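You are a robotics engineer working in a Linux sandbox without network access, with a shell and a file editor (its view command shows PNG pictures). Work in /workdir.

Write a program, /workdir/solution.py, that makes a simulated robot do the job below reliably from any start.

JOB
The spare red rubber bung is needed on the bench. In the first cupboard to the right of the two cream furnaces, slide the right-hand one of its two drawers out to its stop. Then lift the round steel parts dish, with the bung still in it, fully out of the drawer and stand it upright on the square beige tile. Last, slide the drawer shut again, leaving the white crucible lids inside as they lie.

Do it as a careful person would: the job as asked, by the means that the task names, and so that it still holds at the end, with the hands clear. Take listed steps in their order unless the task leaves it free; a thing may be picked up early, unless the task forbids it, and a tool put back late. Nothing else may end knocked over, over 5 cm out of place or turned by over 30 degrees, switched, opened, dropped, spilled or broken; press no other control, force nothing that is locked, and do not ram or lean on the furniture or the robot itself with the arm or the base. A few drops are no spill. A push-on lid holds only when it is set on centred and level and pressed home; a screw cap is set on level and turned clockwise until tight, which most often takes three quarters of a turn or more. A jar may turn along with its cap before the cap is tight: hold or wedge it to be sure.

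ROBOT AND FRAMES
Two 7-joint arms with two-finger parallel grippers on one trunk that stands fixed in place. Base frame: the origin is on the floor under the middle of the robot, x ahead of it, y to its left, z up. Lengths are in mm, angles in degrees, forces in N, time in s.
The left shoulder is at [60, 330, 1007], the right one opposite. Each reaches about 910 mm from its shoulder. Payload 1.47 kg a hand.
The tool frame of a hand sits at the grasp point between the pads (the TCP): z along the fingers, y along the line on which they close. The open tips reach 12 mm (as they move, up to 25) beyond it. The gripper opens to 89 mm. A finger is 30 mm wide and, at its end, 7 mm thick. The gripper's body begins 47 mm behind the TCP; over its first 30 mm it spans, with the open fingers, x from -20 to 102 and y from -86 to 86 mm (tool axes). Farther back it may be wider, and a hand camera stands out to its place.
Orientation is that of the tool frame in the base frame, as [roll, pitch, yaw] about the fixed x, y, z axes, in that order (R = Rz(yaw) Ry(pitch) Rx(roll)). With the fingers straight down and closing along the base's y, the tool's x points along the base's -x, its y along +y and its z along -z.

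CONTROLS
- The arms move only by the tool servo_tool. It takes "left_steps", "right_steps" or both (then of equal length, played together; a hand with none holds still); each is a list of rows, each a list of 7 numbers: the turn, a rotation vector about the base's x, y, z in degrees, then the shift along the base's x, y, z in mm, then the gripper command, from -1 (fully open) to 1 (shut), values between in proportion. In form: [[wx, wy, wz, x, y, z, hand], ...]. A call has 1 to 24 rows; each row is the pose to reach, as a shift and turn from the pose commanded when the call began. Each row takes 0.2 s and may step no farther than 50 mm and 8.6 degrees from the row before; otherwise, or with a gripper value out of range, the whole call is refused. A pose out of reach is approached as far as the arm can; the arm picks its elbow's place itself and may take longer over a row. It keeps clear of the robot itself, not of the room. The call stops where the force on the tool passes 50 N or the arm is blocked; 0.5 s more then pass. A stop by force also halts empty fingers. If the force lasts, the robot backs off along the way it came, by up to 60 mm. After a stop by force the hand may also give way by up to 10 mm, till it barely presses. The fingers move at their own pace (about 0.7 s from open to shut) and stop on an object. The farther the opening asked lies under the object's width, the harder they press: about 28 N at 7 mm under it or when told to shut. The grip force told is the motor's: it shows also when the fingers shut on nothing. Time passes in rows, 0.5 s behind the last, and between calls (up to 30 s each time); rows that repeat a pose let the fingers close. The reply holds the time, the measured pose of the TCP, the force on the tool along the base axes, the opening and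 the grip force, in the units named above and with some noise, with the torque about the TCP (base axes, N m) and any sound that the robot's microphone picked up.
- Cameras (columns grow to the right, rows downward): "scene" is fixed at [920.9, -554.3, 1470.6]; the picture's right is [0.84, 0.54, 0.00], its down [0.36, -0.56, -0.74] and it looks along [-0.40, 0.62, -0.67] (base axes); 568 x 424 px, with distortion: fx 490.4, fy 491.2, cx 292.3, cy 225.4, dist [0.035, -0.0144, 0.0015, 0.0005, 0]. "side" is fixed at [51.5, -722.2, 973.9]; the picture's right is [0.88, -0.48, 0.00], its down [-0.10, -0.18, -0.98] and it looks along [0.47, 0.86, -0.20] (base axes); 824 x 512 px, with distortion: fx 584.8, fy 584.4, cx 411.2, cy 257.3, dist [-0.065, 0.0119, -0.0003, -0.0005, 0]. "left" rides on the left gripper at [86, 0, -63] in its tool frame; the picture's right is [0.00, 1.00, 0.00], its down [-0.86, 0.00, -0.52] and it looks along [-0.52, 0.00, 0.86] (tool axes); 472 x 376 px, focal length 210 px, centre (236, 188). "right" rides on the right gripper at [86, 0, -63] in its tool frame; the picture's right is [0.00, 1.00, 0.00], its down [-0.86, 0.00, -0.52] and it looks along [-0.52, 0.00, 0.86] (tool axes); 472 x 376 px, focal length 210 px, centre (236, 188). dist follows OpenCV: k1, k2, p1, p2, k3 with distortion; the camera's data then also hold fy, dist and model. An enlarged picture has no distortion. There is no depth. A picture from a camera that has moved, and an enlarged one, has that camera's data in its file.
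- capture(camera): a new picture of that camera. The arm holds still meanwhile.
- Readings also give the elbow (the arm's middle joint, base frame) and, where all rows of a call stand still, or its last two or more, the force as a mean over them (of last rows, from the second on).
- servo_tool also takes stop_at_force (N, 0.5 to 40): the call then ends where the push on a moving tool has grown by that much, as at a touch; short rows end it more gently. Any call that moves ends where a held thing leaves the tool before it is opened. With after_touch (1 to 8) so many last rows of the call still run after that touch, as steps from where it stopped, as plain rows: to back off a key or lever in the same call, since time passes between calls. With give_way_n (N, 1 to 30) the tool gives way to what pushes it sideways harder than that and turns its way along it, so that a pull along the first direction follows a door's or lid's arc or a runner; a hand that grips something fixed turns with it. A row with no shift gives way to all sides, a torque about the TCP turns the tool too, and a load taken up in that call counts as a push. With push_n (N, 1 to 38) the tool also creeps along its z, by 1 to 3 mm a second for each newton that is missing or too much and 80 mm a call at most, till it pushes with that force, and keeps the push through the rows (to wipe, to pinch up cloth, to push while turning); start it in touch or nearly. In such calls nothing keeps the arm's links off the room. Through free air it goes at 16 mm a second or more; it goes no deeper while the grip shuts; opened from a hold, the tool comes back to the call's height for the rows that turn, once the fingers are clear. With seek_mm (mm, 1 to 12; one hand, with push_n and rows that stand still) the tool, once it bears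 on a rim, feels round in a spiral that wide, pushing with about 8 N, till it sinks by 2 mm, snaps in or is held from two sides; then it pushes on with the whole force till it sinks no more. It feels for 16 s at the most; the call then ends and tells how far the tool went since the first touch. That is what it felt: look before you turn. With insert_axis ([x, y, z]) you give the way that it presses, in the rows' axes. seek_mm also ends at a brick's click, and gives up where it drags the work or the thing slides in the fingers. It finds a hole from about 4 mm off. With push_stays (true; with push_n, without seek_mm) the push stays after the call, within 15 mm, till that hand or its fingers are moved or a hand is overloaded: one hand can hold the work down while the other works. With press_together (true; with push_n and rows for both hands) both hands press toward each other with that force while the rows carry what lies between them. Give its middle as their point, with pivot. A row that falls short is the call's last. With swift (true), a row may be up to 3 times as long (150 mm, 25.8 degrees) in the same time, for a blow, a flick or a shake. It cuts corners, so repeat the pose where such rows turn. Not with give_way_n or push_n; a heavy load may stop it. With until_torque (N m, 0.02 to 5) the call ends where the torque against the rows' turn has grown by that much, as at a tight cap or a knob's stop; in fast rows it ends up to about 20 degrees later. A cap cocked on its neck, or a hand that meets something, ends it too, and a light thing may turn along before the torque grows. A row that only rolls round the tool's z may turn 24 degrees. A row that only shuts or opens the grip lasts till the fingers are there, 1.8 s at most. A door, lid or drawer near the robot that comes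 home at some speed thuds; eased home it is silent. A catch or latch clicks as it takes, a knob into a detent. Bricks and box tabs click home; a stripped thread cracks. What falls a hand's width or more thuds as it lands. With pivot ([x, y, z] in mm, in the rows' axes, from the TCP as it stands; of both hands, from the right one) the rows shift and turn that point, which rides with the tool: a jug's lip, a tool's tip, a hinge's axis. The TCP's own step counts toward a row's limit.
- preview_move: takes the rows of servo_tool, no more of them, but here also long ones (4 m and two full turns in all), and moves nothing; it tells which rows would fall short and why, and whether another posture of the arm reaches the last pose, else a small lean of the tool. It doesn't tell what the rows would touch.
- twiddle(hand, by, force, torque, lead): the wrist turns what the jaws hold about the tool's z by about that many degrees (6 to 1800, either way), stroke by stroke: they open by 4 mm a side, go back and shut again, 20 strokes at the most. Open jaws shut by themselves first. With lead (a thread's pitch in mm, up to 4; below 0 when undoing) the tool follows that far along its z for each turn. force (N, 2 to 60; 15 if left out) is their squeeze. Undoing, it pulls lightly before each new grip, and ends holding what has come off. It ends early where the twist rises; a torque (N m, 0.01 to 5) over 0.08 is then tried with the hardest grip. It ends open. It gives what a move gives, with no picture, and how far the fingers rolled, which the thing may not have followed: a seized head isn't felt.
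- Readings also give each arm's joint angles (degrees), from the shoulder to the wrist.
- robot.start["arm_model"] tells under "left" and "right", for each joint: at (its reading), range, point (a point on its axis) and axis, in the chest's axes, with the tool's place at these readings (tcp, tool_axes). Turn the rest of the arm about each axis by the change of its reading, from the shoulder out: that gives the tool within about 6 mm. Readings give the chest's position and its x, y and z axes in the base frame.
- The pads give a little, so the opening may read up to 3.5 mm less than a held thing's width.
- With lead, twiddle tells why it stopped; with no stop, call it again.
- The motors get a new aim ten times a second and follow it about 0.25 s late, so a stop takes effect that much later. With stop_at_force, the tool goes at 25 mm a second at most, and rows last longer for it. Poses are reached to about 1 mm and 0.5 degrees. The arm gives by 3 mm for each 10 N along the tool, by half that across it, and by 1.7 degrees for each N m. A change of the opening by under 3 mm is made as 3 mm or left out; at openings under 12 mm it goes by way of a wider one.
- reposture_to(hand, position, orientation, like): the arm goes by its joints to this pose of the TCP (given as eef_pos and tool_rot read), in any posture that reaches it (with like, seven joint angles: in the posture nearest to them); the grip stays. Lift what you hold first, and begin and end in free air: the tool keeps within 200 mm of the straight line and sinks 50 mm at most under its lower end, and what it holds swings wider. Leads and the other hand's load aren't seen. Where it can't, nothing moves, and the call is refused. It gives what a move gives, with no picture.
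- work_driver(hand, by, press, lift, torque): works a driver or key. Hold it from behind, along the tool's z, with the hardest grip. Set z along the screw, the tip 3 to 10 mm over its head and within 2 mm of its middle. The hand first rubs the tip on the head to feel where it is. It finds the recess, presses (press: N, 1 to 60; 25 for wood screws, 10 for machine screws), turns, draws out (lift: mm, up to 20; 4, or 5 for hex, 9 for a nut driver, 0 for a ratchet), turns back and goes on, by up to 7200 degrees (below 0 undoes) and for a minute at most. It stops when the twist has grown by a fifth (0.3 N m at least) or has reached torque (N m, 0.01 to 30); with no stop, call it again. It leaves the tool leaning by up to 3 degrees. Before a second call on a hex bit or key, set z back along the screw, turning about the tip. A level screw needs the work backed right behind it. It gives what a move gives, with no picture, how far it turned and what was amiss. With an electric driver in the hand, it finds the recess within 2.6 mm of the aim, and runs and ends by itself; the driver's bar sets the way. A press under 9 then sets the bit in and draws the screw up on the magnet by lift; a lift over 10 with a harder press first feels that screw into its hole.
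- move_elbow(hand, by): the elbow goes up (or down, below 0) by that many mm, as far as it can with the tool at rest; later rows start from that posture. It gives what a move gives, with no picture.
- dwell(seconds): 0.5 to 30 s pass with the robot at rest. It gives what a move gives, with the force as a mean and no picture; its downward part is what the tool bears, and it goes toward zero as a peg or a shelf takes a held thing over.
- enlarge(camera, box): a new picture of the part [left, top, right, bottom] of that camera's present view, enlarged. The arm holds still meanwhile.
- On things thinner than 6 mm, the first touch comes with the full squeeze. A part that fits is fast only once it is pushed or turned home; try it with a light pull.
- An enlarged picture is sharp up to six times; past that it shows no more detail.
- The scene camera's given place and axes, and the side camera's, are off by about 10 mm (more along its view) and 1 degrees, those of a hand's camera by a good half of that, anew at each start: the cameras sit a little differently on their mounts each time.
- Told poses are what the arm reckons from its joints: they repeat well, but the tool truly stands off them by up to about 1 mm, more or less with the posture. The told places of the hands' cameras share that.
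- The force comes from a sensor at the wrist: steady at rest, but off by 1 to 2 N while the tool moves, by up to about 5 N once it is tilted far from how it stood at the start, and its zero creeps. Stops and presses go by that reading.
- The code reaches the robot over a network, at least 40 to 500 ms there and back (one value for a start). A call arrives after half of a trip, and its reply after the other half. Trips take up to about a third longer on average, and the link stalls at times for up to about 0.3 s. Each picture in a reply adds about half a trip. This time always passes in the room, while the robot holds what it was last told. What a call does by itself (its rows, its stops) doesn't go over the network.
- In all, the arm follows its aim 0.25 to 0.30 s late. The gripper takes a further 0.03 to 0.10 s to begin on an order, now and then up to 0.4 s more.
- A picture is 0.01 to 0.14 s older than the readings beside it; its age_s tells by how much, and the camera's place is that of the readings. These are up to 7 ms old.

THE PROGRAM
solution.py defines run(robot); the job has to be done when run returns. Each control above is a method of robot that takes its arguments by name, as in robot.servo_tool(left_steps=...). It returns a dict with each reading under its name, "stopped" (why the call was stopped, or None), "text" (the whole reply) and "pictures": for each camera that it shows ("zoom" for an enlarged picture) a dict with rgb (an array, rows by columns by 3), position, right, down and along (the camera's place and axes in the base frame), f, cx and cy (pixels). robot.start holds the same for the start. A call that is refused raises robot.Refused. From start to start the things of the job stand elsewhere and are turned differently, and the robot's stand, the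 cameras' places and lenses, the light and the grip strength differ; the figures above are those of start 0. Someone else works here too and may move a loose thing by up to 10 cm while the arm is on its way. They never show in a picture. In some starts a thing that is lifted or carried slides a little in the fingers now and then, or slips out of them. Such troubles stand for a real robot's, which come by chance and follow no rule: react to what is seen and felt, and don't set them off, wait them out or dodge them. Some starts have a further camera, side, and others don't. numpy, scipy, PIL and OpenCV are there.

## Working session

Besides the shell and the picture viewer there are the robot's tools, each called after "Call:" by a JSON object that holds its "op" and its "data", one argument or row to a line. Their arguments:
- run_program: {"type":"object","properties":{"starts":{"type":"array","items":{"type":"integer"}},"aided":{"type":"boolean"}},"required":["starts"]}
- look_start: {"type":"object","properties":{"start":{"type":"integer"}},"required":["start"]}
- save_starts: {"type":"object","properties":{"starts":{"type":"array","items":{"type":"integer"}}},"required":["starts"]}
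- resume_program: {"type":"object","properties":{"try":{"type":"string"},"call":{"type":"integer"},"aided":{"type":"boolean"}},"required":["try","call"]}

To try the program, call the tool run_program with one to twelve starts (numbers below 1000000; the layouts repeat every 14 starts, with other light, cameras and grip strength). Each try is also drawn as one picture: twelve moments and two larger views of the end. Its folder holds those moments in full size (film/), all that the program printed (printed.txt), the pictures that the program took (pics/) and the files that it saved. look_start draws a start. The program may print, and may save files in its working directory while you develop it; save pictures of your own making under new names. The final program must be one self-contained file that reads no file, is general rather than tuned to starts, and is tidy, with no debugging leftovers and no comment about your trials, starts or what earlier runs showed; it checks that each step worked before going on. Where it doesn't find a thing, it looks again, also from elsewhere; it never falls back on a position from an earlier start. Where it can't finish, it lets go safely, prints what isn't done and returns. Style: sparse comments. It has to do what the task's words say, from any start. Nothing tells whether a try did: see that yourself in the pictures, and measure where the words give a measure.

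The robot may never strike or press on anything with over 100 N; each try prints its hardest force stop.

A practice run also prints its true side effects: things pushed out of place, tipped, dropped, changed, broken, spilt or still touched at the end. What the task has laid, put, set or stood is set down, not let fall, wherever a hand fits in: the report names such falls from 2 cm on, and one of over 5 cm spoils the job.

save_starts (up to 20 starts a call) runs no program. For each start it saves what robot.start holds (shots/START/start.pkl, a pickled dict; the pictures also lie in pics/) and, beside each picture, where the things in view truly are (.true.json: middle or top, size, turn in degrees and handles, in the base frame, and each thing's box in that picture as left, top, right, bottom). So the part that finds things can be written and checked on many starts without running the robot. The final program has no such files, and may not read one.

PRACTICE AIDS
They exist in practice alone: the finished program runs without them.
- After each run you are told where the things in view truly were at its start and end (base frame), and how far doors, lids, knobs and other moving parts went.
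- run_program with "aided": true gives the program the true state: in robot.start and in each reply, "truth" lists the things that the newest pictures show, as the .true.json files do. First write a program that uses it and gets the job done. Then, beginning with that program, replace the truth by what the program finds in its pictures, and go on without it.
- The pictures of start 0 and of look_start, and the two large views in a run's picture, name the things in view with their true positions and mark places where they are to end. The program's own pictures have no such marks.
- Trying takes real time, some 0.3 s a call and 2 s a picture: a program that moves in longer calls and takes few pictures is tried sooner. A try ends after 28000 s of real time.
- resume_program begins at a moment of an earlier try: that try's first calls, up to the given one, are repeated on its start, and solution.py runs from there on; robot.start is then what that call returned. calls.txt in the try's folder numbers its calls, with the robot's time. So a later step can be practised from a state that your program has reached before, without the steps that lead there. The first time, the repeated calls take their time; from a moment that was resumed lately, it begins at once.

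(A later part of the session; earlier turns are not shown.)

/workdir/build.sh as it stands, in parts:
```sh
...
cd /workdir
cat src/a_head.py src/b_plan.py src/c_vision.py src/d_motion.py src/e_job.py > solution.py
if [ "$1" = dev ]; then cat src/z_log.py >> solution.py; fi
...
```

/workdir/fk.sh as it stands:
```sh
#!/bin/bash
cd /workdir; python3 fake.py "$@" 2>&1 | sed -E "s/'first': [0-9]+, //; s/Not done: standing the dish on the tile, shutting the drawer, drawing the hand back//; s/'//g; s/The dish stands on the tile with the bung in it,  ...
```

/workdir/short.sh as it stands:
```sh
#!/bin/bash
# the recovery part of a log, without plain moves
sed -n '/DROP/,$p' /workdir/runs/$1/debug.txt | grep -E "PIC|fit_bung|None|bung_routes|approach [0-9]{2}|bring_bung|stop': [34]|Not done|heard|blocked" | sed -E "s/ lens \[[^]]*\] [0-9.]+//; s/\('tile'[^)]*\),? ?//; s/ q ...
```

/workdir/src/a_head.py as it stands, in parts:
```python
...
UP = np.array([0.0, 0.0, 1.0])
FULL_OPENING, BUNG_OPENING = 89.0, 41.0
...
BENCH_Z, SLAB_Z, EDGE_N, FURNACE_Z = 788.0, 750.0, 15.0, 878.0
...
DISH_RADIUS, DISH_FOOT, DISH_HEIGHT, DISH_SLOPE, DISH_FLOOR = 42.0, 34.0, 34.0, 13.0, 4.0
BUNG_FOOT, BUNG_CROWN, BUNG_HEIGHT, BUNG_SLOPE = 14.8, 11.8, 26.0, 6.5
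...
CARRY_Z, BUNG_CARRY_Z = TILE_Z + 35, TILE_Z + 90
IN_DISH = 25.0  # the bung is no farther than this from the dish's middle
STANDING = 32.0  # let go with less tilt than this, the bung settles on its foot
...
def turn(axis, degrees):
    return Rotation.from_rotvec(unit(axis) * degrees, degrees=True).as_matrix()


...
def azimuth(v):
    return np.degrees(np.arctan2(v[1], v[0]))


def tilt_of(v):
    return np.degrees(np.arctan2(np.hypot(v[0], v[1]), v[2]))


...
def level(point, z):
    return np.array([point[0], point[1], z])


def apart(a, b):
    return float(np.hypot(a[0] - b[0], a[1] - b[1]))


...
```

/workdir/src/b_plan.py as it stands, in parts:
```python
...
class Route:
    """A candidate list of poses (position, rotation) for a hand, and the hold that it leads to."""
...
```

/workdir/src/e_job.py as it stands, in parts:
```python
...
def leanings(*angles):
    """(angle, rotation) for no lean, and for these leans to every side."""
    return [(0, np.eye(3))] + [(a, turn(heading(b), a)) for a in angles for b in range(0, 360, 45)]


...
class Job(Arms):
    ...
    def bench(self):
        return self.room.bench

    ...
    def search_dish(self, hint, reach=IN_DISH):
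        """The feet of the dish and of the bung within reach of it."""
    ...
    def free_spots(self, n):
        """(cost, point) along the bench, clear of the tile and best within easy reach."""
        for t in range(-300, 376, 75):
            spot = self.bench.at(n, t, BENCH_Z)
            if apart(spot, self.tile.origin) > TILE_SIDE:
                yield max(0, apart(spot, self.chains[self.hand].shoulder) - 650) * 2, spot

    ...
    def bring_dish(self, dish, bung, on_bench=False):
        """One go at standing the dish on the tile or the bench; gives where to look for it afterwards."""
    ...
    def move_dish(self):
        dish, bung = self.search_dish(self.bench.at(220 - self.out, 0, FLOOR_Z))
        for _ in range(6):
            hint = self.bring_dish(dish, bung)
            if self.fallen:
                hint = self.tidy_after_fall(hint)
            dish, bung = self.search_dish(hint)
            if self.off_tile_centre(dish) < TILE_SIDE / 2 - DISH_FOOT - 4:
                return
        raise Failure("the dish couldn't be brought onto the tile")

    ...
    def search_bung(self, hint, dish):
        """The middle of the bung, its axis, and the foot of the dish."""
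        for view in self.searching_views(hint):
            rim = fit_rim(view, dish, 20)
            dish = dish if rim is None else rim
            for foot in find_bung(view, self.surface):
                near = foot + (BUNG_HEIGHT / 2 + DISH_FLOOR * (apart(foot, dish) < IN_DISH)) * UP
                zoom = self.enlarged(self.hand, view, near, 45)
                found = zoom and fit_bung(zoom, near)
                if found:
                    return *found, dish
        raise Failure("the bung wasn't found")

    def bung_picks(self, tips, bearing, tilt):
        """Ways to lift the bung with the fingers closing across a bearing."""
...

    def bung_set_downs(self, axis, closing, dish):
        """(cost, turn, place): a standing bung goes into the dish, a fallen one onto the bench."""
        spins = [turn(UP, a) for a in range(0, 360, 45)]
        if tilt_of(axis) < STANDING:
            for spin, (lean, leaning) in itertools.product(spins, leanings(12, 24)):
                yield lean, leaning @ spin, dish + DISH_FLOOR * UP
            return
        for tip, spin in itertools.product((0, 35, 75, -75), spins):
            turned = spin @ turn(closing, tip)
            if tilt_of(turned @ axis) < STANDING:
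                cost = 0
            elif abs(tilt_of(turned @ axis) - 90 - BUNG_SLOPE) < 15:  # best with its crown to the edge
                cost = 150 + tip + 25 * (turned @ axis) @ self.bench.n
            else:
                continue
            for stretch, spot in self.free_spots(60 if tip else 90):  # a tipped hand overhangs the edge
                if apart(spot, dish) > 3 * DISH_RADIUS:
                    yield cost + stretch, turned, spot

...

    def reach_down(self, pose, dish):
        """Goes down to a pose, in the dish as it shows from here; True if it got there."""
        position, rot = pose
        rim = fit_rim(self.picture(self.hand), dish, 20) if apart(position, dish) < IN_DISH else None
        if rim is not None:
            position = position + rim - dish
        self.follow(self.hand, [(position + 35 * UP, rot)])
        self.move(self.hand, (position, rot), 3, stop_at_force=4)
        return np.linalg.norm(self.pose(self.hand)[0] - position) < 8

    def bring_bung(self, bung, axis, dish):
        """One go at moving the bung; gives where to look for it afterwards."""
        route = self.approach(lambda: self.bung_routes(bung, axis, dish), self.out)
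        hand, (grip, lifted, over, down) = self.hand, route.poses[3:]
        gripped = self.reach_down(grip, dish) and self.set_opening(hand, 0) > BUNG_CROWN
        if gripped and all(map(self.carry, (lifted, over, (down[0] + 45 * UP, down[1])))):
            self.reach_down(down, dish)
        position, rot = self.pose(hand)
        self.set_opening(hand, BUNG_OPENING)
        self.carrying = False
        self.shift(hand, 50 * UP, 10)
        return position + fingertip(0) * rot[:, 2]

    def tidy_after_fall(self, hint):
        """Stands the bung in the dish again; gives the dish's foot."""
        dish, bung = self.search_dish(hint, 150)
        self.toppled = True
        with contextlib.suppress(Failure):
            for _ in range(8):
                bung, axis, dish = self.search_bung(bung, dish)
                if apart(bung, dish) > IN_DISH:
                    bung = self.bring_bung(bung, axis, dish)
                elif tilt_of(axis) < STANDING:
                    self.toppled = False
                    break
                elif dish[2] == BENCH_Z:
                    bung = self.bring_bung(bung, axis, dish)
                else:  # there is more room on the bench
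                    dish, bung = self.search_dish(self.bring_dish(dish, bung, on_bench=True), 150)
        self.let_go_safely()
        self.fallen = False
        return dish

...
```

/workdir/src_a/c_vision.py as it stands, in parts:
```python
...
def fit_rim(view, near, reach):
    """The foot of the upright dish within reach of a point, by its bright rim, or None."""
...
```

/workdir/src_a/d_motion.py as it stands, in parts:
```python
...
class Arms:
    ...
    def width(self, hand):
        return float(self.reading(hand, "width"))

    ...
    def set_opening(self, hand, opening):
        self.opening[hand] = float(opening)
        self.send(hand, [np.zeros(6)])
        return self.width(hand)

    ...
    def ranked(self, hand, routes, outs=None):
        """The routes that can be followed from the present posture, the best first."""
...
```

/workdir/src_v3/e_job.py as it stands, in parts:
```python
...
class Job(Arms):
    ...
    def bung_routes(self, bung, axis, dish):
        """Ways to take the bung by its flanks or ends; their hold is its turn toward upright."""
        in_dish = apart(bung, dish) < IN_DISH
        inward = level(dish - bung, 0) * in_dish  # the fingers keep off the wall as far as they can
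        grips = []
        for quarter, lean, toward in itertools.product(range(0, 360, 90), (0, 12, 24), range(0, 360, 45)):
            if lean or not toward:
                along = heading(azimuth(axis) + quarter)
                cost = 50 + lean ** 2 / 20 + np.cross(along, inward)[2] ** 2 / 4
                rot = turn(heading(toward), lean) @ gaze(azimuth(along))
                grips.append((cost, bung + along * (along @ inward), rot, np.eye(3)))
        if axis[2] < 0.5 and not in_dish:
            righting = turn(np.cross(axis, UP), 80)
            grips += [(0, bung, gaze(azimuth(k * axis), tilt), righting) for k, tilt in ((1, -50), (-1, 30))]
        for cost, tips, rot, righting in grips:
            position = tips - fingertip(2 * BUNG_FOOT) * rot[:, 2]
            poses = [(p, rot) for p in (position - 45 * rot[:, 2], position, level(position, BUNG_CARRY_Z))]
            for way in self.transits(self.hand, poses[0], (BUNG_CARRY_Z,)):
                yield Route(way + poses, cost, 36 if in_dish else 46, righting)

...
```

Call:
{"op": "run_program", "data": {
  "starts": [4,8,1,5,6,7,10,11],
  "aided": true
}}

```text
start 4: the program ran to its end; ended at 175 s after 92 calls; force stops 0; side effects: none; picture: runs/022_start4/film.png
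truly, at the start (base frame, mm): right furnace right drawer middle [785.0, 169.0, 576.0], slid to 0.0 (shut 0.0, open 360.0); cooling tile middle [919.0, 337.0, 794.0], turned 40.0 degrees; right furnace latch middle [236.0, 545.0, 1066.0], turned to -0.0 degrees (shut 0.0, open 120.0)
truly, at the end (base frame, mm): right furnace right drawer middle [785.0, 169.0, 576.0], slid to -0.0 (shut 0.0, open 360.0); steel weighing dish middle [918.0, 341.0, 817.0], turned 128.0 degrees; cooling tile middle [919.0, 337.0, 794.0], turned 40.0 degrees; right furnace latch middle [236.0, 545.0, 1066.0], turned to -0.0 degrees (shut 0.0, open 120.0); spare thermocouple middle [616.0, 622.0, 792.0], turned 35.0 degrees; right furnace door middle [133.0, 710.0, 1073.0], turned to 0.0 degrees (shut 0.0, open 110.0)
truly, parts that move: right furnace right drawer slides from 0 (shut) to 360 (open) mm: 0 at the start, 0 to 360 on the way, -0 at the end; right furnace latch turns from 0 (shut) to 120 (open) degrees: -0 at the start, -0 to -0 on the way, -0 at the end; right furnace cupboard right door turns from 0 (shut) to 105 (open) degrees: 0 at the start, 0 to 0 on the way, 0 at the end; right furnace left drawer slides from 0 (shut) to 360 (open) mm: 0 at the start, 0 to 0 on the way, 0 at the end; right furnace door turns from 0 (shut) to 110 (open) degrees: 0 at the start, 0 to 0 on the way, 0 at the end
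The dish stands on the tile with the bung in it, and the drawer is shut.

start 8: the program ran to its end; ended at 311 s after 177 calls; force stops 0; side effects: bung tipped; bung was pushed out of place; weighing dish was dropped, not set down; steel weighing dish was let fall 7 cm into its place; picture: runs/022_start8/film.png
truly, at the start (base frame, mm): right furnace right drawer middle [785.0, 169.0, 576.0], slid to 0.0 (shut 0.0, open 360.0); cooling tile middle [875.0, 286.0, 794.0], turned -101.0 degrees; right furnace latch middle [236.0, 545.0, 1066.0], turned to -0.0 degrees (shut 0.0, open 120.0)
truly, at the end (base frame, mm): right furnace right drawer middle [531.0, -85.0, 576.0], slid to 360.0 (shut 0.0, open 360.0); steel weighing dish middle [624.0, 122.0, 805.0], turned 62.0 degrees; cooling tile middle [875.0, 286.0, 794.0], turned -101.0 degrees; rubber bung middle [680.0, 149.0, 800.0], turned -73.0 degrees; spare thermocouple middle [616.0, 622.0, 792.0], turned 35.0 degrees; crucible lid middle [631.0, 188.0, 543.0], turned -58.0 degrees
truly, parts that move: right furnace right drawer slides from 0 (shut) to 360 (open) mm: 0 at the start, 0 to 360 on the way, 360 at the end; right furnace latch turns from 0 (shut) to 120 (open) degrees: -0 at the start, -0 to -0 on the way, -0 at the end; right furnace cupboard right door turns from 0 (shut) to 105 (open) degrees: 0 at the start, 0 to 0 on the way, 0 at the end; right furnace left drawer slides from 0 (shut) to 360 (open) mm: 0 at the start, 0 to 0 on the way, 0 at the end
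Not done: standing the dish on the tile, shutting the drawer, drawing the hand back (the dish wasn't found upright with the bung in it).

start 1: the program ran to its end; ended at 214 s after 115 calls; force stops 0; side effects: none; picture: runs/022_start1/film.png
truly, at the start (base frame, mm): right furnace right drawer middle [785.0, 169.0, 576.0], slid to 0.0 (shut 0.0, open 360.0); cooling tile middle [937.0, 295.0, 794.0], turned 14.0 degrees; right furnace latch middle [236.0, 545.0, 1066.0], turned to -0.0 degrees (shut 0.0, open 120.0)
truly, at the end (base frame, mm): right furnace right drawer middle [785.0, 169.0, 576.0], slid to -0.0 (shut 0.0, open 360.0); steel weighing dish middle [942.0, 295.0, 817.0], turned 131.0 degrees; cooling tile middle [937.0, 295.0, 794.0], turned 14.0 degrees; right furnace latch middle [236.0, 545.0, 1066.0], turned to -0.0 degrees (shut 0.0, open 120.0); spare thermocouple middle [616.0, 622.0, 792.0], turned 35.0 degrees; right furnace door middle [133.0, 710.0, 1073.0], turned to 0.0 degrees (shut 0.0, open 110.0)
truly, parts that move: right furnace right drawer slides from 0 (shut) to 360 (open) mm: 0 at the start, 0 to 360 on the way, -0 at the end; right furnace latch turns from 0 (shut) to 120 (open) degrees: -0 at the start, -0 to -0 on the way, -0 at the end; right furnace cupboard right door turns from 0 (shut) to 105 (open) degrees: 0 at the start, 0 to 0 on the way, 0 at the end; right furnace left drawer slides from 0 (shut) to 360 (open) mm: 0 at the start, 0 to 0 on the way, 0 at the end; right furnace door turns from 0 (shut) to 110 (open) degrees: 0 at the start, 0 to 0 on the way, 0 at the end
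The dish stands on the tile with the bung in it, and the drawer is shut.

start 5: the program ran to its end; ended at 372 s after 193 calls; force stops 0; side effects: none; picture: runs/022_start5/film.png
truly, at the start (base frame, mm): right furnace right drawer middle [825.0, 64.0, 576.0], slid to 0.0 (shut 0.0, open 360.0); cooling tile middle [743.0, 56.0, 794.0], turned 162.0 degrees
truly, at the end (base frame, mm): right furnace right drawer middle [825.0, 64.0, 576.0], slid to 0.0 (shut 0.0, open 360.0); steel weighing dish middle [746.0, 56.0, 817.0], turned 65.0 degrees; cooling tile middle [743.0, 56.0, 794.0], turned 162.0 degrees
truly, parts that move: right furnace right drawer slides from 0 (shut) to 360 (open) mm: 0 at the start, 0 to 360 on the way, 0 at the end; right furnace cupboard right door turns from 0 (shut) to 105 (open) degrees: 0 at the start, 0 to 0 on the way, 0 at the end; right furnace left drawer slides from 0 (shut) to 360 (open) mm: 0 at the start, 0 to 0 on the way, 0 at the end; right furnace latch turns from 0 (shut) to 120 (open) degrees: -0 at the start, -0 to -0 on the way, -0 at the end; crucible left drawer slides from 0 (shut) to 360 (open) mm: 0 at the start, 0 to 0 on the way, 0 at the end
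The dish stands on the tile with the bung in it, and the drawer is shut.

start 6: the program ran to its end; ended at 416 s after 218 calls; force stops 0; side effects: bung tipped; bung was pushed out of place; picture: runs/022_start6/film.png
truly, at the start (base frame, mm): right furnace right drawer middle [629.0, -608.0, 576.0], slid to 0.0 (shut 0.0, open 360.0); cooling tile middle [685.0, -544.0, 794.0], turned -63.0 degrees
truly, at the end (base frame, mm): right furnace right drawer middle [629.0, -608.0, 576.0], slid to -0.0 (shut 0.0, open 360.0); steel weighing dish middle [683.0, -542.0, 817.0], turned 153.0 degrees; cooling tile middle [685.0, -544.0, 794.0], turned -63.0 degrees
truly, parts that move: right furnace right drawer slides from 0 (shut) to 360 (open) mm: 0 at the start, 0 to 360 on the way, -0 at the end; right furnace latch turns from 0 (shut) to 120 (open) degrees: -0 at the start, -0 to -0 on the way, -0 at the end; right furnace cupboard right door turns from 0 (shut) to 105 (open) degrees: 0 at the start, 0 to 0 on the way, 0 at the end; right furnace left drawer slides from 0 (shut) to 360 (open) mm: 0 at the start, 0 to 0 on the way, 0 at the end; crucible left drawer slides from 0 (shut) to 360 (open) mm: 0 at the start, 0 to 0 on the way, 0 at the end
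The dish stands on the tile with the bung in it, and the drawer is shut.
Not done: standing the bung up again after its fall.

start 7: the program ran to its end; ended at 219 s after 108 calls; force stops 0; side effects: bung tipped; bung on the floor; bung was pushed out of place; bung was dropped, not set down; picture: runs/022_start7/film.png
truly, at the start (base frame, mm): right furnace right drawer middle [785.0, 169.0, 576.0], slid to 0.0 (shut 0.0, open 360.0); cooling tile middle [885.0, 369.0, 794.0], turned 72.0 degrees; right furnace latch middle [236.0, 545.0, 1066.0], turned to -0.0 degrees (shut 0.0, open 120.0)
truly, at the end (base frame, mm): right furnace right drawer middle [531.0, -85.0, 576.0], slid to 360.0 (shut 0.0, open 360.0); steel weighing dish middle [663.0, 149.0, 805.0], turned 32.0 degrees; cooling tile middle [885.0, 369.0, 794.0], turned 72.0 degrees; spare thermocouple middle [616.0, 622.0, 792.0], turned 35.0 degrees
truly, parts that move: right furnace right drawer slides from 0 (shut) to 360 (open) mm: 0 at the start, 0 to 360 on the way, 360 at the end; right furnace latch turns from 0 (shut) to 120 (open) degrees: -0 at the start, -0 to -0 on the way, -0 at the end; right furnace cupboard right door turns from 0 (shut) to 105 (open) degrees: 0 at the start, 0 to 0 on the way, 0 at the end; right furnace left drawer slides from 0 (shut) to 360 (open) mm: 0 at the start, 0 to 0 on the way, 0 at the end
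Not done: standing the dish on the tile, shutting the drawer, drawing the hand back (the dish wasn't found upright with the bung in it).

start 10: the program ran to its end; ended at 196 s after 94 calls; force stops 0; side effects: none; picture: runs/022_start10/film.png
truly, at the start (base frame, mm): right furnace right drawer middle [715.0, 240.0, 576.0], slid to 0.0 (shut 0.0, open 360.0); cooling tile middle [701.0, 450.0, 794.0], turned -170.0 degrees
truly, at the end (base frame, mm): right furnace right drawer middle [715.0, 240.0, 576.0], slid to 0.0 (shut 0.0, open 360.0); steel weighing dish middle [701.0, 451.0, 817.0], turned 120.0 degrees; cooling tile middle [701.0, 450.0, 794.0], turned -170.0 degrees; right furnace latch middle [165.0, 615.0, 1066.0], turned to -0.0 degrees (shut 0.0, open 120.0); spare thermocouple middle [545.0, 693.0, 792.0], turned 35.0 degrees; right furnace door middle [63.0, 780.0, 1073.0], turned to 0.0 degrees (shut 0.0, open 110.0); rubber bung middle [698.0, 457.0, 817.0], turned -61.0 degrees
truly, parts that move: right furnace right drawer slides from 0 (shut) to 360 (open) mm: 0 at the start, 0 to 360 on the way, 0 at the end; right furnace cupboard right door turns from 0 (shut) to 105 (open) degrees: 0 at the start, 0 to 0 on the way, 0 at the end; right furnace left drawer slides from 0 (shut) to 360 (open) mm: 0 at the start, 0 to 0 on the way, 0 at the end; right furnace latch turns from 0 (shut) to 120 (open) degrees: -0 at the start, -0 to -0 on the way, -0 at the end; right furnace door turns from 0 (shut) to 110 (open) degrees: 0 at the start, 0 to 0 on the way, 0 at the end
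The dish stands on the tile with the bung in it, and the drawer is shut.

start 11: the program ran to its end; ended at 389 s after 197 calls; force stops 0; side effects: none; picture: runs/022_start11/film.png
truly, at the start (base frame, mm): right furnace right drawer middle [825.0, 14.0, 576.0], slid to 0.0 (shut 0.0, open 360.0); cooling tile middle [890.0, 148.0, 794.0], turned -25.0 degrees
truly, at the end (base frame, mm): right furnace right drawer middle [825.0, 14.0, 576.0], slid to 0.0 (shut 0.0, open 360.0); steel weighing dish middle [892.0, 154.0, 817.0], turned 34.0 degrees; cooling tile middle [890.0, 148.0, 794.0], turned -25.0 degrees
truly, parts that move: right furnace right drawer slides from 0 (shut) to 360 (open) mm: 0 at the start, 0 to 360 on the way, 0 at the end; right furnace cupboard right door turns from 0 (shut) to 105 (open) degrees: 0 at the start, 0 to 0 on the way, 0 at the end; right furnace left drawer slides from 0 (shut) to 360 (open) mm: 0 at the start, 0 to 0 on the way, 0 at the end; right furnace latch turns from 0 (shut) to 120 (open) degrees: -0 at the start, -0 to -0 on the way, -0 at the end
The dish stands on the tile with the bung in it, and the drawer is shut.
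Not done: standing the bung up again after its fall.
```

```bash
cd /workdir && sed -i 's/PIC|fit_bung|None|bung_routes|approach/PIC|fit_bung|None|approach/' short.sh && for s in 8 7 6 11; do echo == $s; ./short.sh 022_start$s | sed -E 's/ tidy_after_fall//; s/ bring_bung//;s/ bring_dish move_dish//' | grep -v views_of_handle; done; grep -E "BAD| of |CH" f.txt
```

```text
== 8
 82.9 l 3 600.8 -121.4 776.6 F 0.3 0.1 0.3 w 12.5 0 heard:thud heard: thud
 PIC 5 search_dish dish 632 -126 554 0 bung 639 -121 553 96
 PIC 6 search_bung dish 632 -126 554 0 bung 639 -121 553 96
 SEE fit_bung 641.74 -120.69 554. 0.37 0.92 -0.11
 PLAN left approach 480 -> 328 0
 PIC 7 take_dish bring_dish dish 632 -126 554 0 bung 639 -121 553 96
 110.3 l 9 {stop: 4} 599.3 -102.2 573.6 F 0.2 -0.1 0.3 w 19.5 0 
 124.1 l 24 {stop: 3} 625.1 159.9 827.8 F 0.1 -0.1 0.2 w 6.8 28.1 TOUCH 
 PIC 8 search_dish dish 662 148 805 0 bung 666 158 804 96
 PIC 9 search_bung dish 662 148 805 0 bung 666 158 804 96
 SEE fit_bung 666.94 157.06 805. 0.03 0.99 -0.11
 PLAN left approach 616 -> 105 14
 PIC 10 reach_down dish 662 148 805 0 bung 666 158 804 96
 142 l 12 {stop: 4} 666.5 153.8 828.5 F 0 -0.1 -0.4 w 40 0 TOUCH 
 152.2 l 12 {stop: 4} 516.7 229 814 F -0.1 -0.2 0.8 w 30.4 27.5 TOUCH 
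 PIC 11 search_bung dish 664 149 805 0 bung 534 238 801 0
 SEE fit_bung 534.94 238.41 801. 0. 0. 1.
 PLAN left approach 1632 -> 925 0
 170.9 l 12 {stop: 4} 534.8 239.3 821 F 0.3 -0.1 0.3 w 40.8 0 
 PIC 12 reach_down dish 664 149 805 0 bung 663 147 849 0
 SEE fit_rim None
 180.2 l 12 {stop: 4} 663.7 148.3 825.2 F 0.3 -0.2 -0.1 w 25.5 28.1 
 185.1 l 4 663.4 123.7 978 F 0.1 0.1 0.3 w 88.9 0.1 heard:thud thud heard: thud thud
 PIC 13 search_bung dish 627 124 805 0 
 SEE fit_rim None
 PIC 14 search_bung dish 627 124 805 0 
 SEE fit_rim None
 SEE fit_bung 483.15 -151.36 550. 0.96 0.27 -0.11
 PLAN left approach 1624 -> 293 58
 207.7 l 12 {stop: 4} 489.7 -145 569.5 F -0.3 0.5 2.5 w 40.8 0.3 
 220.8 l 12 {stop: 4} 525.1 223.3 827.7 F -0.3 0 1 w 22.1 27.9 TOUCH 
 PIC 15 search_bung dish 627 124 805 0 bung 538 231 801 0
 SEE fit_rim None
 SEE fit_bung 537.48 230.85 801. 0. 0. 1.
 PLAN left approach 1632 -> 849 0
 239.1 l 12 {stop: 4} 537.7 230.9 820.6 F 0 0.2 0 w 40.8 0.2 
 PIC 16 reach_down dish 627 124 805 0 bung 664 148 851 0
 SEE fit_rim None
 247 l 12 {stop: 4} 664.1 148.2 853.9 F -0.3 -0.1 1 w 25.2 27.8 TOUCH 
 PIC 17 search_bung dish 624 122 805 0 bung 680 149 800 96
 SEE fit_rim None
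 SEE fit_bung 678.96 152.66 805. 0.97 0.21 -0.11
 PLAN left approach 672 -> 99 126
 PIC 18 reach_down dish 624 122 805 0 bung 680 149 800 96
 SEE fit_rim None
 261.1 l 12 {stop: 4} 668.3 149.1 845.3 F -0.2 0 1.6 w 40.8 0.4 TOUCH 
 PIC 19 search_bung dish 624 122 805 0 bung 680 149 800 96
 SEE fit_rim None
 SEE fit_bung 681.68 151.74 805. 0.96 0.27 -0.11
 PLAN left approach 672 -> 96 126
 PIC 20 reach_down dish 624 122 805 0 bung 680 149 800 96
 SEE fit_rim None
 273.6 l 12 {stop: 4} 669.1 149 845.6 F -0.1 0.1 1.5 w 41.1 0.2 TOUCH 
 PIC 21 search_bung dish 624 123 805 0 bung 680 149 800 96
 SEE fit_rim None
 SEE fit_bung 681.61 151.38 805. 0.96 0.27 -0.11
 PLAN left approach 672 -> 96 126
 PIC 22 reach_down dish 624 123 805 0 bung 680 149 800 96
 SEE fit_rim None
 286 l 12 {stop: 4} 668.6 149.5 845.4 F -0.1 -0.6 1.6 w 40.8 0.7 TOUCH 
 PIC 23 search_dish dish 624 122 805 0 bung 680 149 800 96
 SEE find_tile None
 SEE fit_rim None
 SEE find_dish None
 PIC 24 search_dish dish 624 122 805 0 bung 680 149 800 96
 SEE fit_rim None
 SEE find_dish None
 PIC 25 search_dish dish 624 122 805 0 bung 680 149 800 96
 SEE find_dish None
 PIC 26 search_dish dish 624 122 805 0 bung 680 149 800 96
 SEE find_dish None
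 PIC 27 search_dish dish 624 122 805 0 bung 680 149 800 96
 SEE find_dish None
 PIC 28 search_dish dish 624 122 805 0 bung 680 149 800 96
 SEE fit_rim None
 SEE fit_rim None
 SEE find_dish None
 PIC 29 search_dish dish 624 122 805 0 bung 680 149 800 96
 SEE fit_rim None
 SEE fit_rim None
 SEE find_dish None
Not done: standing the dish on the tile shutting the drawer drawing the hand back the dish wasnt found upright with the 
== 7
 87.8 l 3 596.3 -126.8 793.6 F 0.5 0.9 0.4 w 12 0.1 heard:thud heard: thud
 PIC 5 search_dish dish 641 -129 554 0 bung 655 -126 554 180
 PIC 6 search_bung dish 641 -129 554 0 bung 655 -126 554 180
 SEE fit_bung 655.42 -127.61 554. 0. -0. -1.
 PLAN left approach 480 -> 340 0
 PIC 7 take_dish bring_dish dish 641 -129 554 0 bung 655 -126 554 180
 117 l 9 {stop: 4} 604.9 -116.9 572.8 F 0.6 0.4 0.8 w 19.6 0 
 131.3 l 24 {stop: 3} 623.9 159 828 F -0.4 0.4 0.2 w 6.5 27.4 TOUCH 
 PIC 8 search_dish dish 662 151 805 0 bung 676 152 805 180
 SEE find_tile None
 PIC 9 search_bung dish 662 151 805 0 bung 676 152 805 180
 SEE fit_bung 678.26 152.49 805. 0. -0. -1.
 PLAN left approach 336 -> 13 99
 PIC 10 reach_down dish 662 151 805 0 bung 676 152 805 180
 153.8 l 12 {stop: 4} 665.4 148.2 827.7 F 0.4 0.5 -0.3 w 40.5 0 TOUCH 
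 163.9 l 1 525.8 221.9 863.8 F 1.4 -2.6 3.8 w 40.5 0 heard:thud thud heard: thud thud
 PIC 11 search_bung dish 663 149 805 0 
 PIC 12 search_bung dish 663 149 805 0 
 PIC 13 search_bung dish 663 149 805 0 
 SEE fit_rim None
 PIC 14 search_bung dish 663 149 805 0 
 SEE fit_rim None
 PIC 15 search_bung dish 663 149 805 0 
 SEE fit_rim None
 PIC 16 search_bung dish 663 149 805 0 
 SEE fit_rim None
 PIC 17 search_bung dish 663 149 805 0 
 PIC 18 search_dish dish 663 149 805 0 
 SEE find_dish None
 PIC 19 search_dish dish 663 149 805 0 
 SEE find_tile None
 SEE find_dish None
 PIC 20 search_dish dish 663 149 805 0 
 SEE find_dish None
 PIC 21 search_dish dish 663 149 805 0 
 SEE find_dish None
 PIC 22 search_dish dish 663 149 805 0 
 SEE fit_rim None
 SEE find_dish None
 PIC 23 search_dish dish 663 149 805 0 
 SEE find_dish None
 PIC 24 search_dish dish 663 149 805 0 
 SEE find_tile None
 SEE find_dish None
Not done: standing the dish on the tile shutting the drawer drawing the hand back the dish wasnt found upright with the 
== 6
 87.7 r 3 292.3 -371.8 813 F 0.1 -0.1 -0.1 w 12 0 heard:thud heard: thud
 PIC 5 search_dish dish 312 -382 554 0 bung 326 -388 554 96
 PIC 6 search_bung dish 312 -382 554 0 bung 326 -388 554 96
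 SEE fit_bung 326.2 -389.97 554. 0.71 0.69 -0.11
 PLAN right approach 259 -> 137 0
 PIC 7 take_dish bring_dish dish 312 -382 554 0 bung 326 -388 554 96
 113.4 r 9 {stop: 4} 343.8 -354.3 585.1 F 0.1 -0.1 0.5 w 20.3 0.1 TOUCH 
 PIC 8 search_dish dish 311 -383 554 0 bung 324 -390 554 96
 PIC 9 search_bung dish 311 -383 554 0 bung 324 -390 554 96
 SEE fit_bung 324.15 -388.62 554. 0.66 0.74 -0.11
 PLAN right approach 168 -> 122 0
 PIC 10 take_dish bring_dish dish 311 -383 554 0 bung 324 -390 554 96
 137.2 r 9 {stop: 4} 340.8 -356.6 572.9 F -0.1 0.1 0.5 w 20 0.1 
 150.9 r 24 {stop: 3} 470.5 -569.5 827.2 F 0.1 0.2 -0.1 w 5.6 27.2 TOUCH 
 PIC 11 search_dish dish 506 -587 805 0 bung 510 -573 804 96
 PIC 12 search_bung dish 506 -587 805 0 bung 510 -573 804 96
 SEE fit_bung 510.92 -573.21 805. -0.91 0.4 -0.11
 PLAN right approach 960 -> 271 69
 PIC 13 reach_down dish 506 -587 805 0 bung 510 -573 804 96
 169.8 r 12 {stop: 4} 506 -583.9 827.7 F 0.2 0.2 0.6 w 40 0.1 TOUCH 
 181 r 12 {stop: 4} 689.1 -340.6 820 F 0.3 1 0.1 w 25.3 27.9 TOUCH 
 PIC 14 search_bung dish 506 -587 805 0 bung 695 -355 800 96
 SEE fit_bung 695.66 -356.49 801. -0.84 -0.53 -0.11
 PLAN right approach 960 -> 298 0
 200.4 r 12 {stop: 4} 683.6 -364.3 816.1 F -0.3 0.6 0.7 w 40.8 0.1 TOUCH 
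 212.2 r 12 {stop: 4} 689.4 -346.5 822.7 F 0.3 0.2 -0.1 w 25.3 27.9 TOUCH 
 PIC 15 search_bung dish 506 -587 805 0 bung 694 -352 801 0
 SEE fit_rim None
 SEE fit_bung 694.75 -352.66 801. 0. 0. 1.
 PLAN right approach 1632 -> 1041 0
 229.8 r 12 {stop: 4} 694.9 -353.4 820.6 F -0.1 0.3 0.2 w 40.8 0.2 
 PIC 16 reach_down dish 506 -587 805 0 bung 505 -587 850 0
 240.6 r 12 {stop: 4} 504 -587.4 824.8 F 0.3 0 0.4 w 25.3 27.8 TOUCH 
 245.2 r 4 516.6 -565.4 977.5 F -0.2 0.2 -0.9 w 88.8 0.1 heard:thud heard: thud
 PIC 17 search_bung dish 494 -587 805 0 bung 505 -584 804 96
 SEE fit_bung 505.66 -584.62 805. -0.37 -0.92 -0.11
 PLAN right approach 240 -> 114 127
 PIC 18 reach_down dish 494 -587 805 0 bung 505 -584 804 96
 254.7 r 12 {stop: 4} 497.9 -588.1 827.6 F 0 0.1 -0.5 w 40.3 0 TOUCH 
 267.2 r 12 {stop: 4} 341.5 -739 824.2 F 0 0.3 0.4 w 33.3 27.7 TOUCH 
 PIC 19 search_bung dish 495 -588 805 0 bung 343 -747 800 96
 SEE fit_bung 342.11 -747.34 801. -0.93 0.34 -0.11
 PLAN right approach 960 -> 256 0
 288.1 r 12 {stop: 4} 328 -742.9 815.8 F 0.1 0.6 0.8 w 41.3 0 TOUCH 
 300.3 r 12 {stop: 4} 690.7 -346.1 825 F 0.1 0.4 0 w 24.8 28.1 TOUCH 
 PIC 20 search_bung dish 495 -588 805 0 bung 694 -352 801 0
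 SEE fit_rim None
 SEE fit_bung 695.28 -352.59 801. 0. 0. 1.
 PLAN right approach 1632 -> 1035 0
 317.7 r 12 {stop: 4} 695.1 -352.5 820.8 F -0.2 0.3 -0.3 w 40.8 0.1 
 PIC 21 reach_down dish 495 -588 805 0 bung 493 -591 850 0
 328.3 r 12 {stop: 4} 494.2 -589.1 825 F -0.5 0.2 -0.4 w 25.6 28.4 
 PIC 22 search_dish dish 510 -598 805 0 bung 526 -600 804 96
 PLAN right approach 336 -> 287 0
 PIC 23 take_dish dish 510 -598 805 0 bung 526 -600 804 96
 340 r 9 {stop: 4} 481 -573.1 822.5 F 0 0.5 -0.7 w 20.3 0.1 
 PIC 24 aim_at_tile dish 679 -544 852 4 bung 695 -540 851 98
 351.4 r 24 {stop: 3} 647.2 -531.4 838.5 F -0.4 0.4 -0.4 w 7.7 27.7 TOUCH 
 PIC 25 search_dish dish 683 -542 817 0 bung 699 -537 816 96
 PLAN right approach 180 -> 8 3
 PLAN right approach 120 -> 30 5
Not done: standing the bung up again after its fall.
== 11
 93.7 l 3 480.6 -69.9 789.4 F 0.8 0.7 -0.1 w 12 0 heard:thud heard: thud
 PIC 5 search_dish dish 495 -86 554 0 bung 508 -90 553 96
 PIC 6 search_bung dish 495 -86 554 0 bung 508 -90 553 96
 SEE fit_bung 506.85 -89.88 554. 0.76 0.64 -0.11
 PLAN left approach 400 -> 312 0
 PIC 7 take_dish bring_dish dish 495 -86 554 0 bung 508 -90 553 96
 119.1 l 9 {stop: 4} 488.6 -46.8 573.5 F 0.4 0.1 0.3 w 19.5 0 
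 133.9 l 24 {stop: 3} 686.5 315.1 828.4 F -0.1 -0.3 0.7 w 7.3 22.9 TOUCH 
 PIC 8 search_dish dish 725 313 805 0 bung 733 323 804 96
 PIC 9 search_bung dish 725 313 805 0 bung 733 323 804 96
 SEE fit_bung 731.1 324.39 805. -0.44 0.89 -0.11
 PLAN left approach 504 -> 109 173
 PIC 10 reach_down dish 725 313 805 0 bung 733 323 804 96
 152.2 l 12 {stop: 4} 726.3 315.3 827.4 F -0.4 0 3.3 w 40.8 0.1 
 162.4 l 12 {stop: 4} 694.1 166.7 828.2 F 1.2 0.2 0.5 w 29.6 23.1 TOUCH 
 PIC 11 search_bung dish 724 314 805 0 bung 698 168 800 96
 SEE fit_bung 695.89 168.14 801. -0.99 0.07 -0.11
 PLAN left approach 1344 -> 193 11
 181.3 l 12 {stop: 4} 682.5 169.2 816.9 F 1.2 -1.8 0.6 w 41.1 0 
 PIC 12 search_bung dish 724 314 805 0 bung 675 187 800 96
 SEE fit_bung 673.31 187.56 801. 0.93 -0.34 -0.11
 PLAN left approach 1008 -> 99 68
 203.1 l 12 {stop: 4} 676.6 183.3 818.9 F -0.7 0.1 -0.4 w 41.1 0 
 214.4 l 12 {stop: 4} 679.3 155.3 815.9 F 0 -3.3 -1.1 w 26.5 23.4 TOUCH 
 PIC 13 search_bung dish 724 314 805 0 bung 688 162 801 0
 SEE fit_bung 688.38 164.49 801. 0. 0. 1.
 PLAN left approach 1224 -> 673 0
 232.8 l 12 {stop: 4} 688.7 165.5 821.1 F 0 -0.1 -0.2 w 40.8 0.1 
 PIC 14 reach_down dish 724 314 805 0 bung 725 314 850 0
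 244.3 l 12 {stop: 4} 724.6 312.8 825.2 F 1.1 0.1 2.6 w 26 22.9 
 249.9 l 4 724.4 337.9 977.7 F -0.3 -0.3 0.4 w 88.4 0 heard:thud heard: thud
 PIC 15 search_bung dish 752 343 805 0 bung 764 351 805 0
 SEE fit_rim None
 SEE fit_bung 766.62 351.58 801. 0. 0. 1.
 PLAN left approach 1360 -> 703 14
 261.7 l 12 {stop: 4} 763.8 348.1 843.8 F 0.3 -0.7 0.8 w 40.8 0.7 TOUCH 
 PIC 16 search_bung dish 752 343 805 0 bung 764 351 805 0
 SEE fit_rim None
 SEE fit_bung 765.83 351.59 801. 0. 0. 1.
 PLAN left approach 1632 -> 783 14
 278.3 l 12 {stop: 4} 763 348.3 844.5 F 0.4 -0.5 1.2 w 40.8 0.4 TOUCH 
 PIC 17 search_bung dish 751 343 805 0 bung 764 351 805 0
 SEE fit_rim None
 SEE fit_bung 765.42 351.84 801. 0. 0. 1.
 PLAN left approach 1632 -> 783 14
 294.8 l 12 {stop: 4} 762.6 348.6 844.5 F 0.1 -0.3 1.4 w 41.6 0.8 TOUCH 
 PIC 18 search_dish dish 751 343 805 0 bung 763 351 805 0
 PLAN left approach 336 -> 128 -45
 PIC 19 take_dish dish 751 343 805 0 bung 763 351 805 0
 310.5 l 9 {stop: 4} 713 336.9 827.1 F -1.5 -1.7 -1.7 w 23.7 0.1 
 PIC 20 aim_at_tile dish 891 154 851 1 bung 905 150 851 1
 323.5 l 24 {stop: 3} 861.7 178 839.6 F 0.1 -2.3 -0.6 w 8.8 23.1 TOUCH 
 PIC 21 search_dish dish 892 154 817 0 bung 906 150 817 0
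 PLAN left approach 180 -> 67 0
 PLAN left approach 120 -> 29 2
Not done: standing the bung up again after its fall.
10 BAD 0 (-582,-64) 12 (357,0) (147,-90) 100.0 (96,344,(-5,-12)) {off: 566, msg:  (neither arm has a clear way)., events: [CH], gap: 32, reach: 918, calls: 26}
15 BAD 0 (-682,-64) 13 (210,-21) (152,-89) 640.0 (52,351,(-1,-5)) {off: 0, msg: \nNot done: standing the bung up again after its fall., events: [slip, CH, CH], gap: 30, reach: 880, calls: 91}
16 BAD 45 (-482,336) 10 (133,39) (155,-94) 100.0 (180,288,(9,-9)) {off: 150, msg: " (the dish wasnt found upright with the bung in it).", events: [slip, set105, set96, set96, set96, set96, set96, set96], gap: 15, reach: 594, calls: 142}
21 BAD 0 (-632,-64) 5 (321,-12) (156,-60) 100.0 (52,243,(-1,1)) {off: 510, msg:  (neither arm has a clear way)., events: [CH], gap: 32, reach: 935, calls: 27}
41 BAD 0 (-632,-14) 11 (143,135) (173,-82) 640.0 (96,223,(-9,-1)) {off: 0, msg: \nNot done: standing the bung up again after its fall., events: [slip, CH, CH], gap: 24, reach: 737, calls: 93}
65 of 70
```

```bash
cd /workdir && awk '/PIC 10 /,/PIC 11 /' runs/022_start7/debug.txt | cut -c1-190; echo; awk '/PIC 12 /,/PIC 13 /' runs/022_start8/debug.txt | cut -c1-170;  echo; awk '/PIC 10 /,/PIC 12 /' runs/022_start11/debug.txt | grep -v PLAN | cut -c1-170 | tail -14
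```

```text
  PIC 10 ['reach_down', 'bring_bung', 'tidy_after_fall'] lens [-1.3   0.7  10.33] 0.75 [('dish', [662.0, 151.0, 805.0], 0), ('tile', [885.0, 369.0, 794.0], 0), ('bung', [676.0, 152.0, 805.0]
    SEE fit_rim [661.07 148.3  788.  ]
  150.3 l 1  [663.6, 148.9, 859.5] F [-0.2, 0.1, 0.0] w 41.2 0.1 q [ 30  38 -17  83  12  61  19]   
  153.8 l 12 {'stop': 4} [665.4, 148.2, 827.7] F [0.4, 0.5, -0.3] w 40.5 0.0 q [ 29  41 -16  83  13  58  18] the force on the tool changed   
  155.2 l 1  [665.8, 148.5, 829.2] F [0.1, 0.6, 2.3] w 27.2 28.0 q [ 29  41 -16  83  13  58  18]   
  156.6 l 3  [664.9, 151.5, 889.2] F [0.1, 0.6, -0.5] w 27.2 28.1 q [ 29  37 -17  80  11  65  19]   
  161.3 l 20  [525.2, 220.3, 889.5] F [1.3, -2.3, 3.3] w 27.2 27.9 q [ 56  21 -16 127 -74  75 -34]   
  162.5 l 1  [525.9, 221.9, 863.7] F [1.2, -2.6, 3.7] w 0.0 22.5 q [ 58  25 -18 127 -74  73 -31] the held thing left the tool;   
  163.9 l 1  [525.8, 221.9, 863.8] F [1.4, -2.6, 3.8] w 40.5 0.0 q [ 58  25 -18 127 -74  73 -31]  ['heard:thud, thud'] ['heard: thud, thud']
  165.7 l 5  [525.7, 221.8, 914.0] F [1.5, -2.4, 3.6] w 40.5 0.0 q [ 58  18 -18 128 -74  76 -37]   
  PLAN left view_from 216 -> 88 0
  169.6 l 13  [553.2, 219.7, 978.0] F [0.4, 0.6, -0.1] w 88.7 0.0 q [ 34   7 -22 107   3  66 -49]   
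  PIC 11 ['view_from', 'views_down_on', 'search_bung'] lens [-1.3   0.7  10.33] 0.75 [('dish', [663.0, 149.0, 805.0], 0), ('tile', [885.0, 369.0, 794.0], 0)]

  PIC 12 ['reach_down', 'bring_bung', 'tidy_after_fall'] lens [ 1.3   3.15 -0.14] 0.81 [('dish', [664.0, 149.0, 805.0], 0), ('tile', [875.0, 286.0, 794.0], 0), ('bung', [
    SEE fit_rim None
  177.1 l 1  [663.1, 148.3, 859.2] F [0.1, 0.2, 0.3] w 25.5 28.3 q [ 11  37   8  83  -6  60 -70]   
  180.2 l 12 {'stop': 4} [663.7, 148.3, 825.2] F [0.3, -0.2, -0.1] w 25.5 28.1 q [ 11  40   8  85  -6  56 -70]   
  181.5 l 1  [663.7, 148.3, 825.4] F [0.4, -0.2, 0.2] w 40.3 0.0 q [ 11  40   8  85  -6  56 -70]   
  183.1 l 5  [663.7, 148.1, 875.3] F [0.4, -0.1, -0.4] w 40.3 0.0 q [ 11  36   8  82  -6  62 -70]   
  PLAN left view_from 216 -> 97 0
  185.1 l 4  [663.4, 123.7, 978.0] F [0.1, 0.1, 0.3] w 88.9 0.1 q [ 13  35  10  66  -5  79 -68]  ['heard:thud, thud'] ['heard: thud, thud']
  PIC 13 ['view_from', 'views_down_on', 'search_bung'] lens [ 1.3   3.15 -0.14] 0.81 [('dish', [627.0, 124.0, 805.0], 0), ('tile', [875.0, 286.0, 794.0], 0)]

  168.0 l 7  [683.5, 131.6, 977.8] F [-0.1, -0.5, 0.5] w 88.9 0.1 q [ -3  45  39  57 -27  86 -90]   
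  PIC 11 ['view_from', 'views_down_on', 'search_bung'] lens [ 1.45 -2.15 11.56] 0.78 [('dish', [724.0, 314.0, 805.0], 0), ('tile', [890.0, 148.0, 794.0], 0), ('bung', [69
    SEE fit_rim [721.9 310.6 788. ]
    SEE fit_bung ([695.89 168.14 801.  ], [-0.99  0.07 -0.11])
  176.2 l 10  [682.4, 169.0, 889.3] F [0.8, -1.7, -0.3] w 41.1 0.1 q [ -23   29   39  111  -67   21 -118]   
  177.2 l 1  [683.9, 168.5, 862.8] F [0.6, -2.0, -0.4] w 41.1 0.2 q [ -20   32   36  110  -71   20 -114]   
  178.2 l 1  [682.4, 169.3, 851.7] F [1.0, -2.0, -0.4] w 41.1 0.1 q [ -19   32   34  110  -74   19 -112]   
  181.3 l 12 {'stop': 4} [682.5, 169.2, 816.9] F [1.2, -1.8, 0.6] w 41.1 0.0 q [ -16   36   30  108  -82   17 -104]   
  182.4 l 1  [682.2, 168.8, 817.5] F [1.5, -2.5, 2.0] w 25.5 23.0 q [ -15   36   30  108  -82   17 -104]   
  184.1 l 3  [682.6, 169.3, 888.6] F [1.0, -1.4, -0.4] w 0.0 13.0 q [ -22   28   38  111  -65   21 -119] the held thing left the tool;   
  185.4 l 1  [682.5, 169.3, 888.5] F [0.8, -1.6, -0.2] w 41.1 0.2 q [ -22   28   38  111  -65   21 -119]   
  187.1 l 5  [681.9, 169.6, 939.0] F [0.8, -1.5, -0.2] w 41.1 0.0 q [ -27   24   45  111  -54   25 -129]   
  189.6 l 7  [675.5, 155.4, 977.7] F [0.3, 0.1, 0.1] w 88.9 0.1 q [  -9   42   44   65  -28   83 -121]   
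  PIC 12 ['view_from', 'views_down_on', 'search_bung'] lens [ 1.45 -2.15 11.56] 0.78 [('dish', [724.0, 314.0, 805.0], 0), ('tile', [890.0, 148.0, 794.0], 0), ('bung', [67
```

```bash
cd /workdir && python3 - <<'E'
p='src/e_job.py'; s=open(p).read()
a=s.index('    def bung_set_downs(self'); b=s.index('    def reach_down')
s=s[:a]+'''    def bung_set_downs(self, axis, tippings, dish):
        """(cost, turn, place): a standing bung goes into the dish, a fallen one onto the bench."""
        spins = [turn(UP, a) for a in range(0, 360, 45)]
        if tilt_of(axis) < STANDING:
            for spin, (lean, leaning) in itertools.product(spins, leanings(12, 24)):
                yield lean, leaning @ spin, dish + DISH_FLOOR * UP
            return
        for spin, (n, tipping) in itertools.product(spins, tippings):
            crown = spin @ tipping @ axis  # if it doesn't stand yet, it is best left toward the edge
            cost = 0 if tilt_of(crown) < STANDING else 50 + tilt_of(crown) + 25 * crown @ self.bench.n
            for stretch, spot in self.free_spots(n):
                if apart(spot, dish) > 3 * DISH_RADIUS:
                    yield cost + stretch, spin @ tipping, spot

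    def bung_routes(self, bung, axis, dish):
        """Ways to move the bung. It is tipped upright at the bench's edge, which the hand can overhang."""
        in_dish = apart(bung, dish) < IN_DISH
        tips, bearing, grips = bung, azimuth(axis), [(0, 0), (180, 0), (0, -40), (180, 35)]
        if in_dish:  # the fingers fit in only near the middle
            tips, bearing, grips = level((bung + 3 * dish) / 4, bung[2]), azimuth(bung - dish), grips[:2]
        elif abs(axis[2]) > 0.5 or bung[2] < BENCH_Z:
            grips[2:] = (90, 0), (270, 0)
        for spin, tilt in grips:
            for pick in self.ranked(self.hand, list(self.bung_picks(tips, bearing + spin, tilt)))[:3]:
                grip, rot = pick.poses[3]
                tippings = [(90, np.eye(3))] + [(60, turn(rot[:, 1], a)) for a in (75, -75) if not in_dish]
                for cost, turned, place in self.bung_set_downs(axis, tippings, dish):
                    down = place + BUNG_HEIGHT / 2 * UP + turned @ (grip - bung)
                    poses = [(p, turned @ rot) for p in (level(down, BUNG_CARRY_Z), down)]
                    yield Route(pick.poses + poses, pick.cost + cost, BUNG_OPENING)

'''+s[b:]
s=s.replace("        self.set_opening(hand, BUNG_OPENING)\n","        self.set_opening(hand, min(BUNG_OPENING, self.width(hand) + 8))  # wider, they would catch the dish\n")
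s=s.replace("            rim = fit_rim(view, dish, 20)\n","            rim = fit_rim(view, dish, 50)\n")
s=s.replace('''        self.toppled = True
''','''        self.toppled, at_hand = True, False
''')
s=s.replace('''                if apart(bung, dish) > IN_DISH:
                    bung = self.bring_bung(bung, axis, dish)
                elif tilt_of(axis) < STANDING:
                    self.toppled = False
                    break
                elif dish[2] == BENCH_Z:
                    bung = self.bring_bung(bung, axis, dish)
                else:  # there is more room on the bench
                    dish, bung = self.search_dish(self.bring_dish(dish, bung, on_bench=True), 150)
''','''                in_dish = apart(bung, dish) < IN_DISH
                if in_dish and tilt_of(axis) < STANDING:
                    self.toppled = False
                    break
                if in_dish and not at_hand:  # there is more room on the bench
                    dish, bung = self.search_dish(self.bring_dish(dish, bung, on_bench=True), 150)
                    at_hand = dish[2] == BENCH_Z
                else:
                    bung = self.bring_bung(bung, axis, dish)
''').replace("for _ in range(8):\n                bung, axis","for _ in range(10):\n                bung, axis")
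open(p,'w').write(s)
E
(nohup ./fk.sh fall 0 70 2 > f.txt 2>&1 &); ./dropbuild.sh
```

```text
1267 solution.py
```

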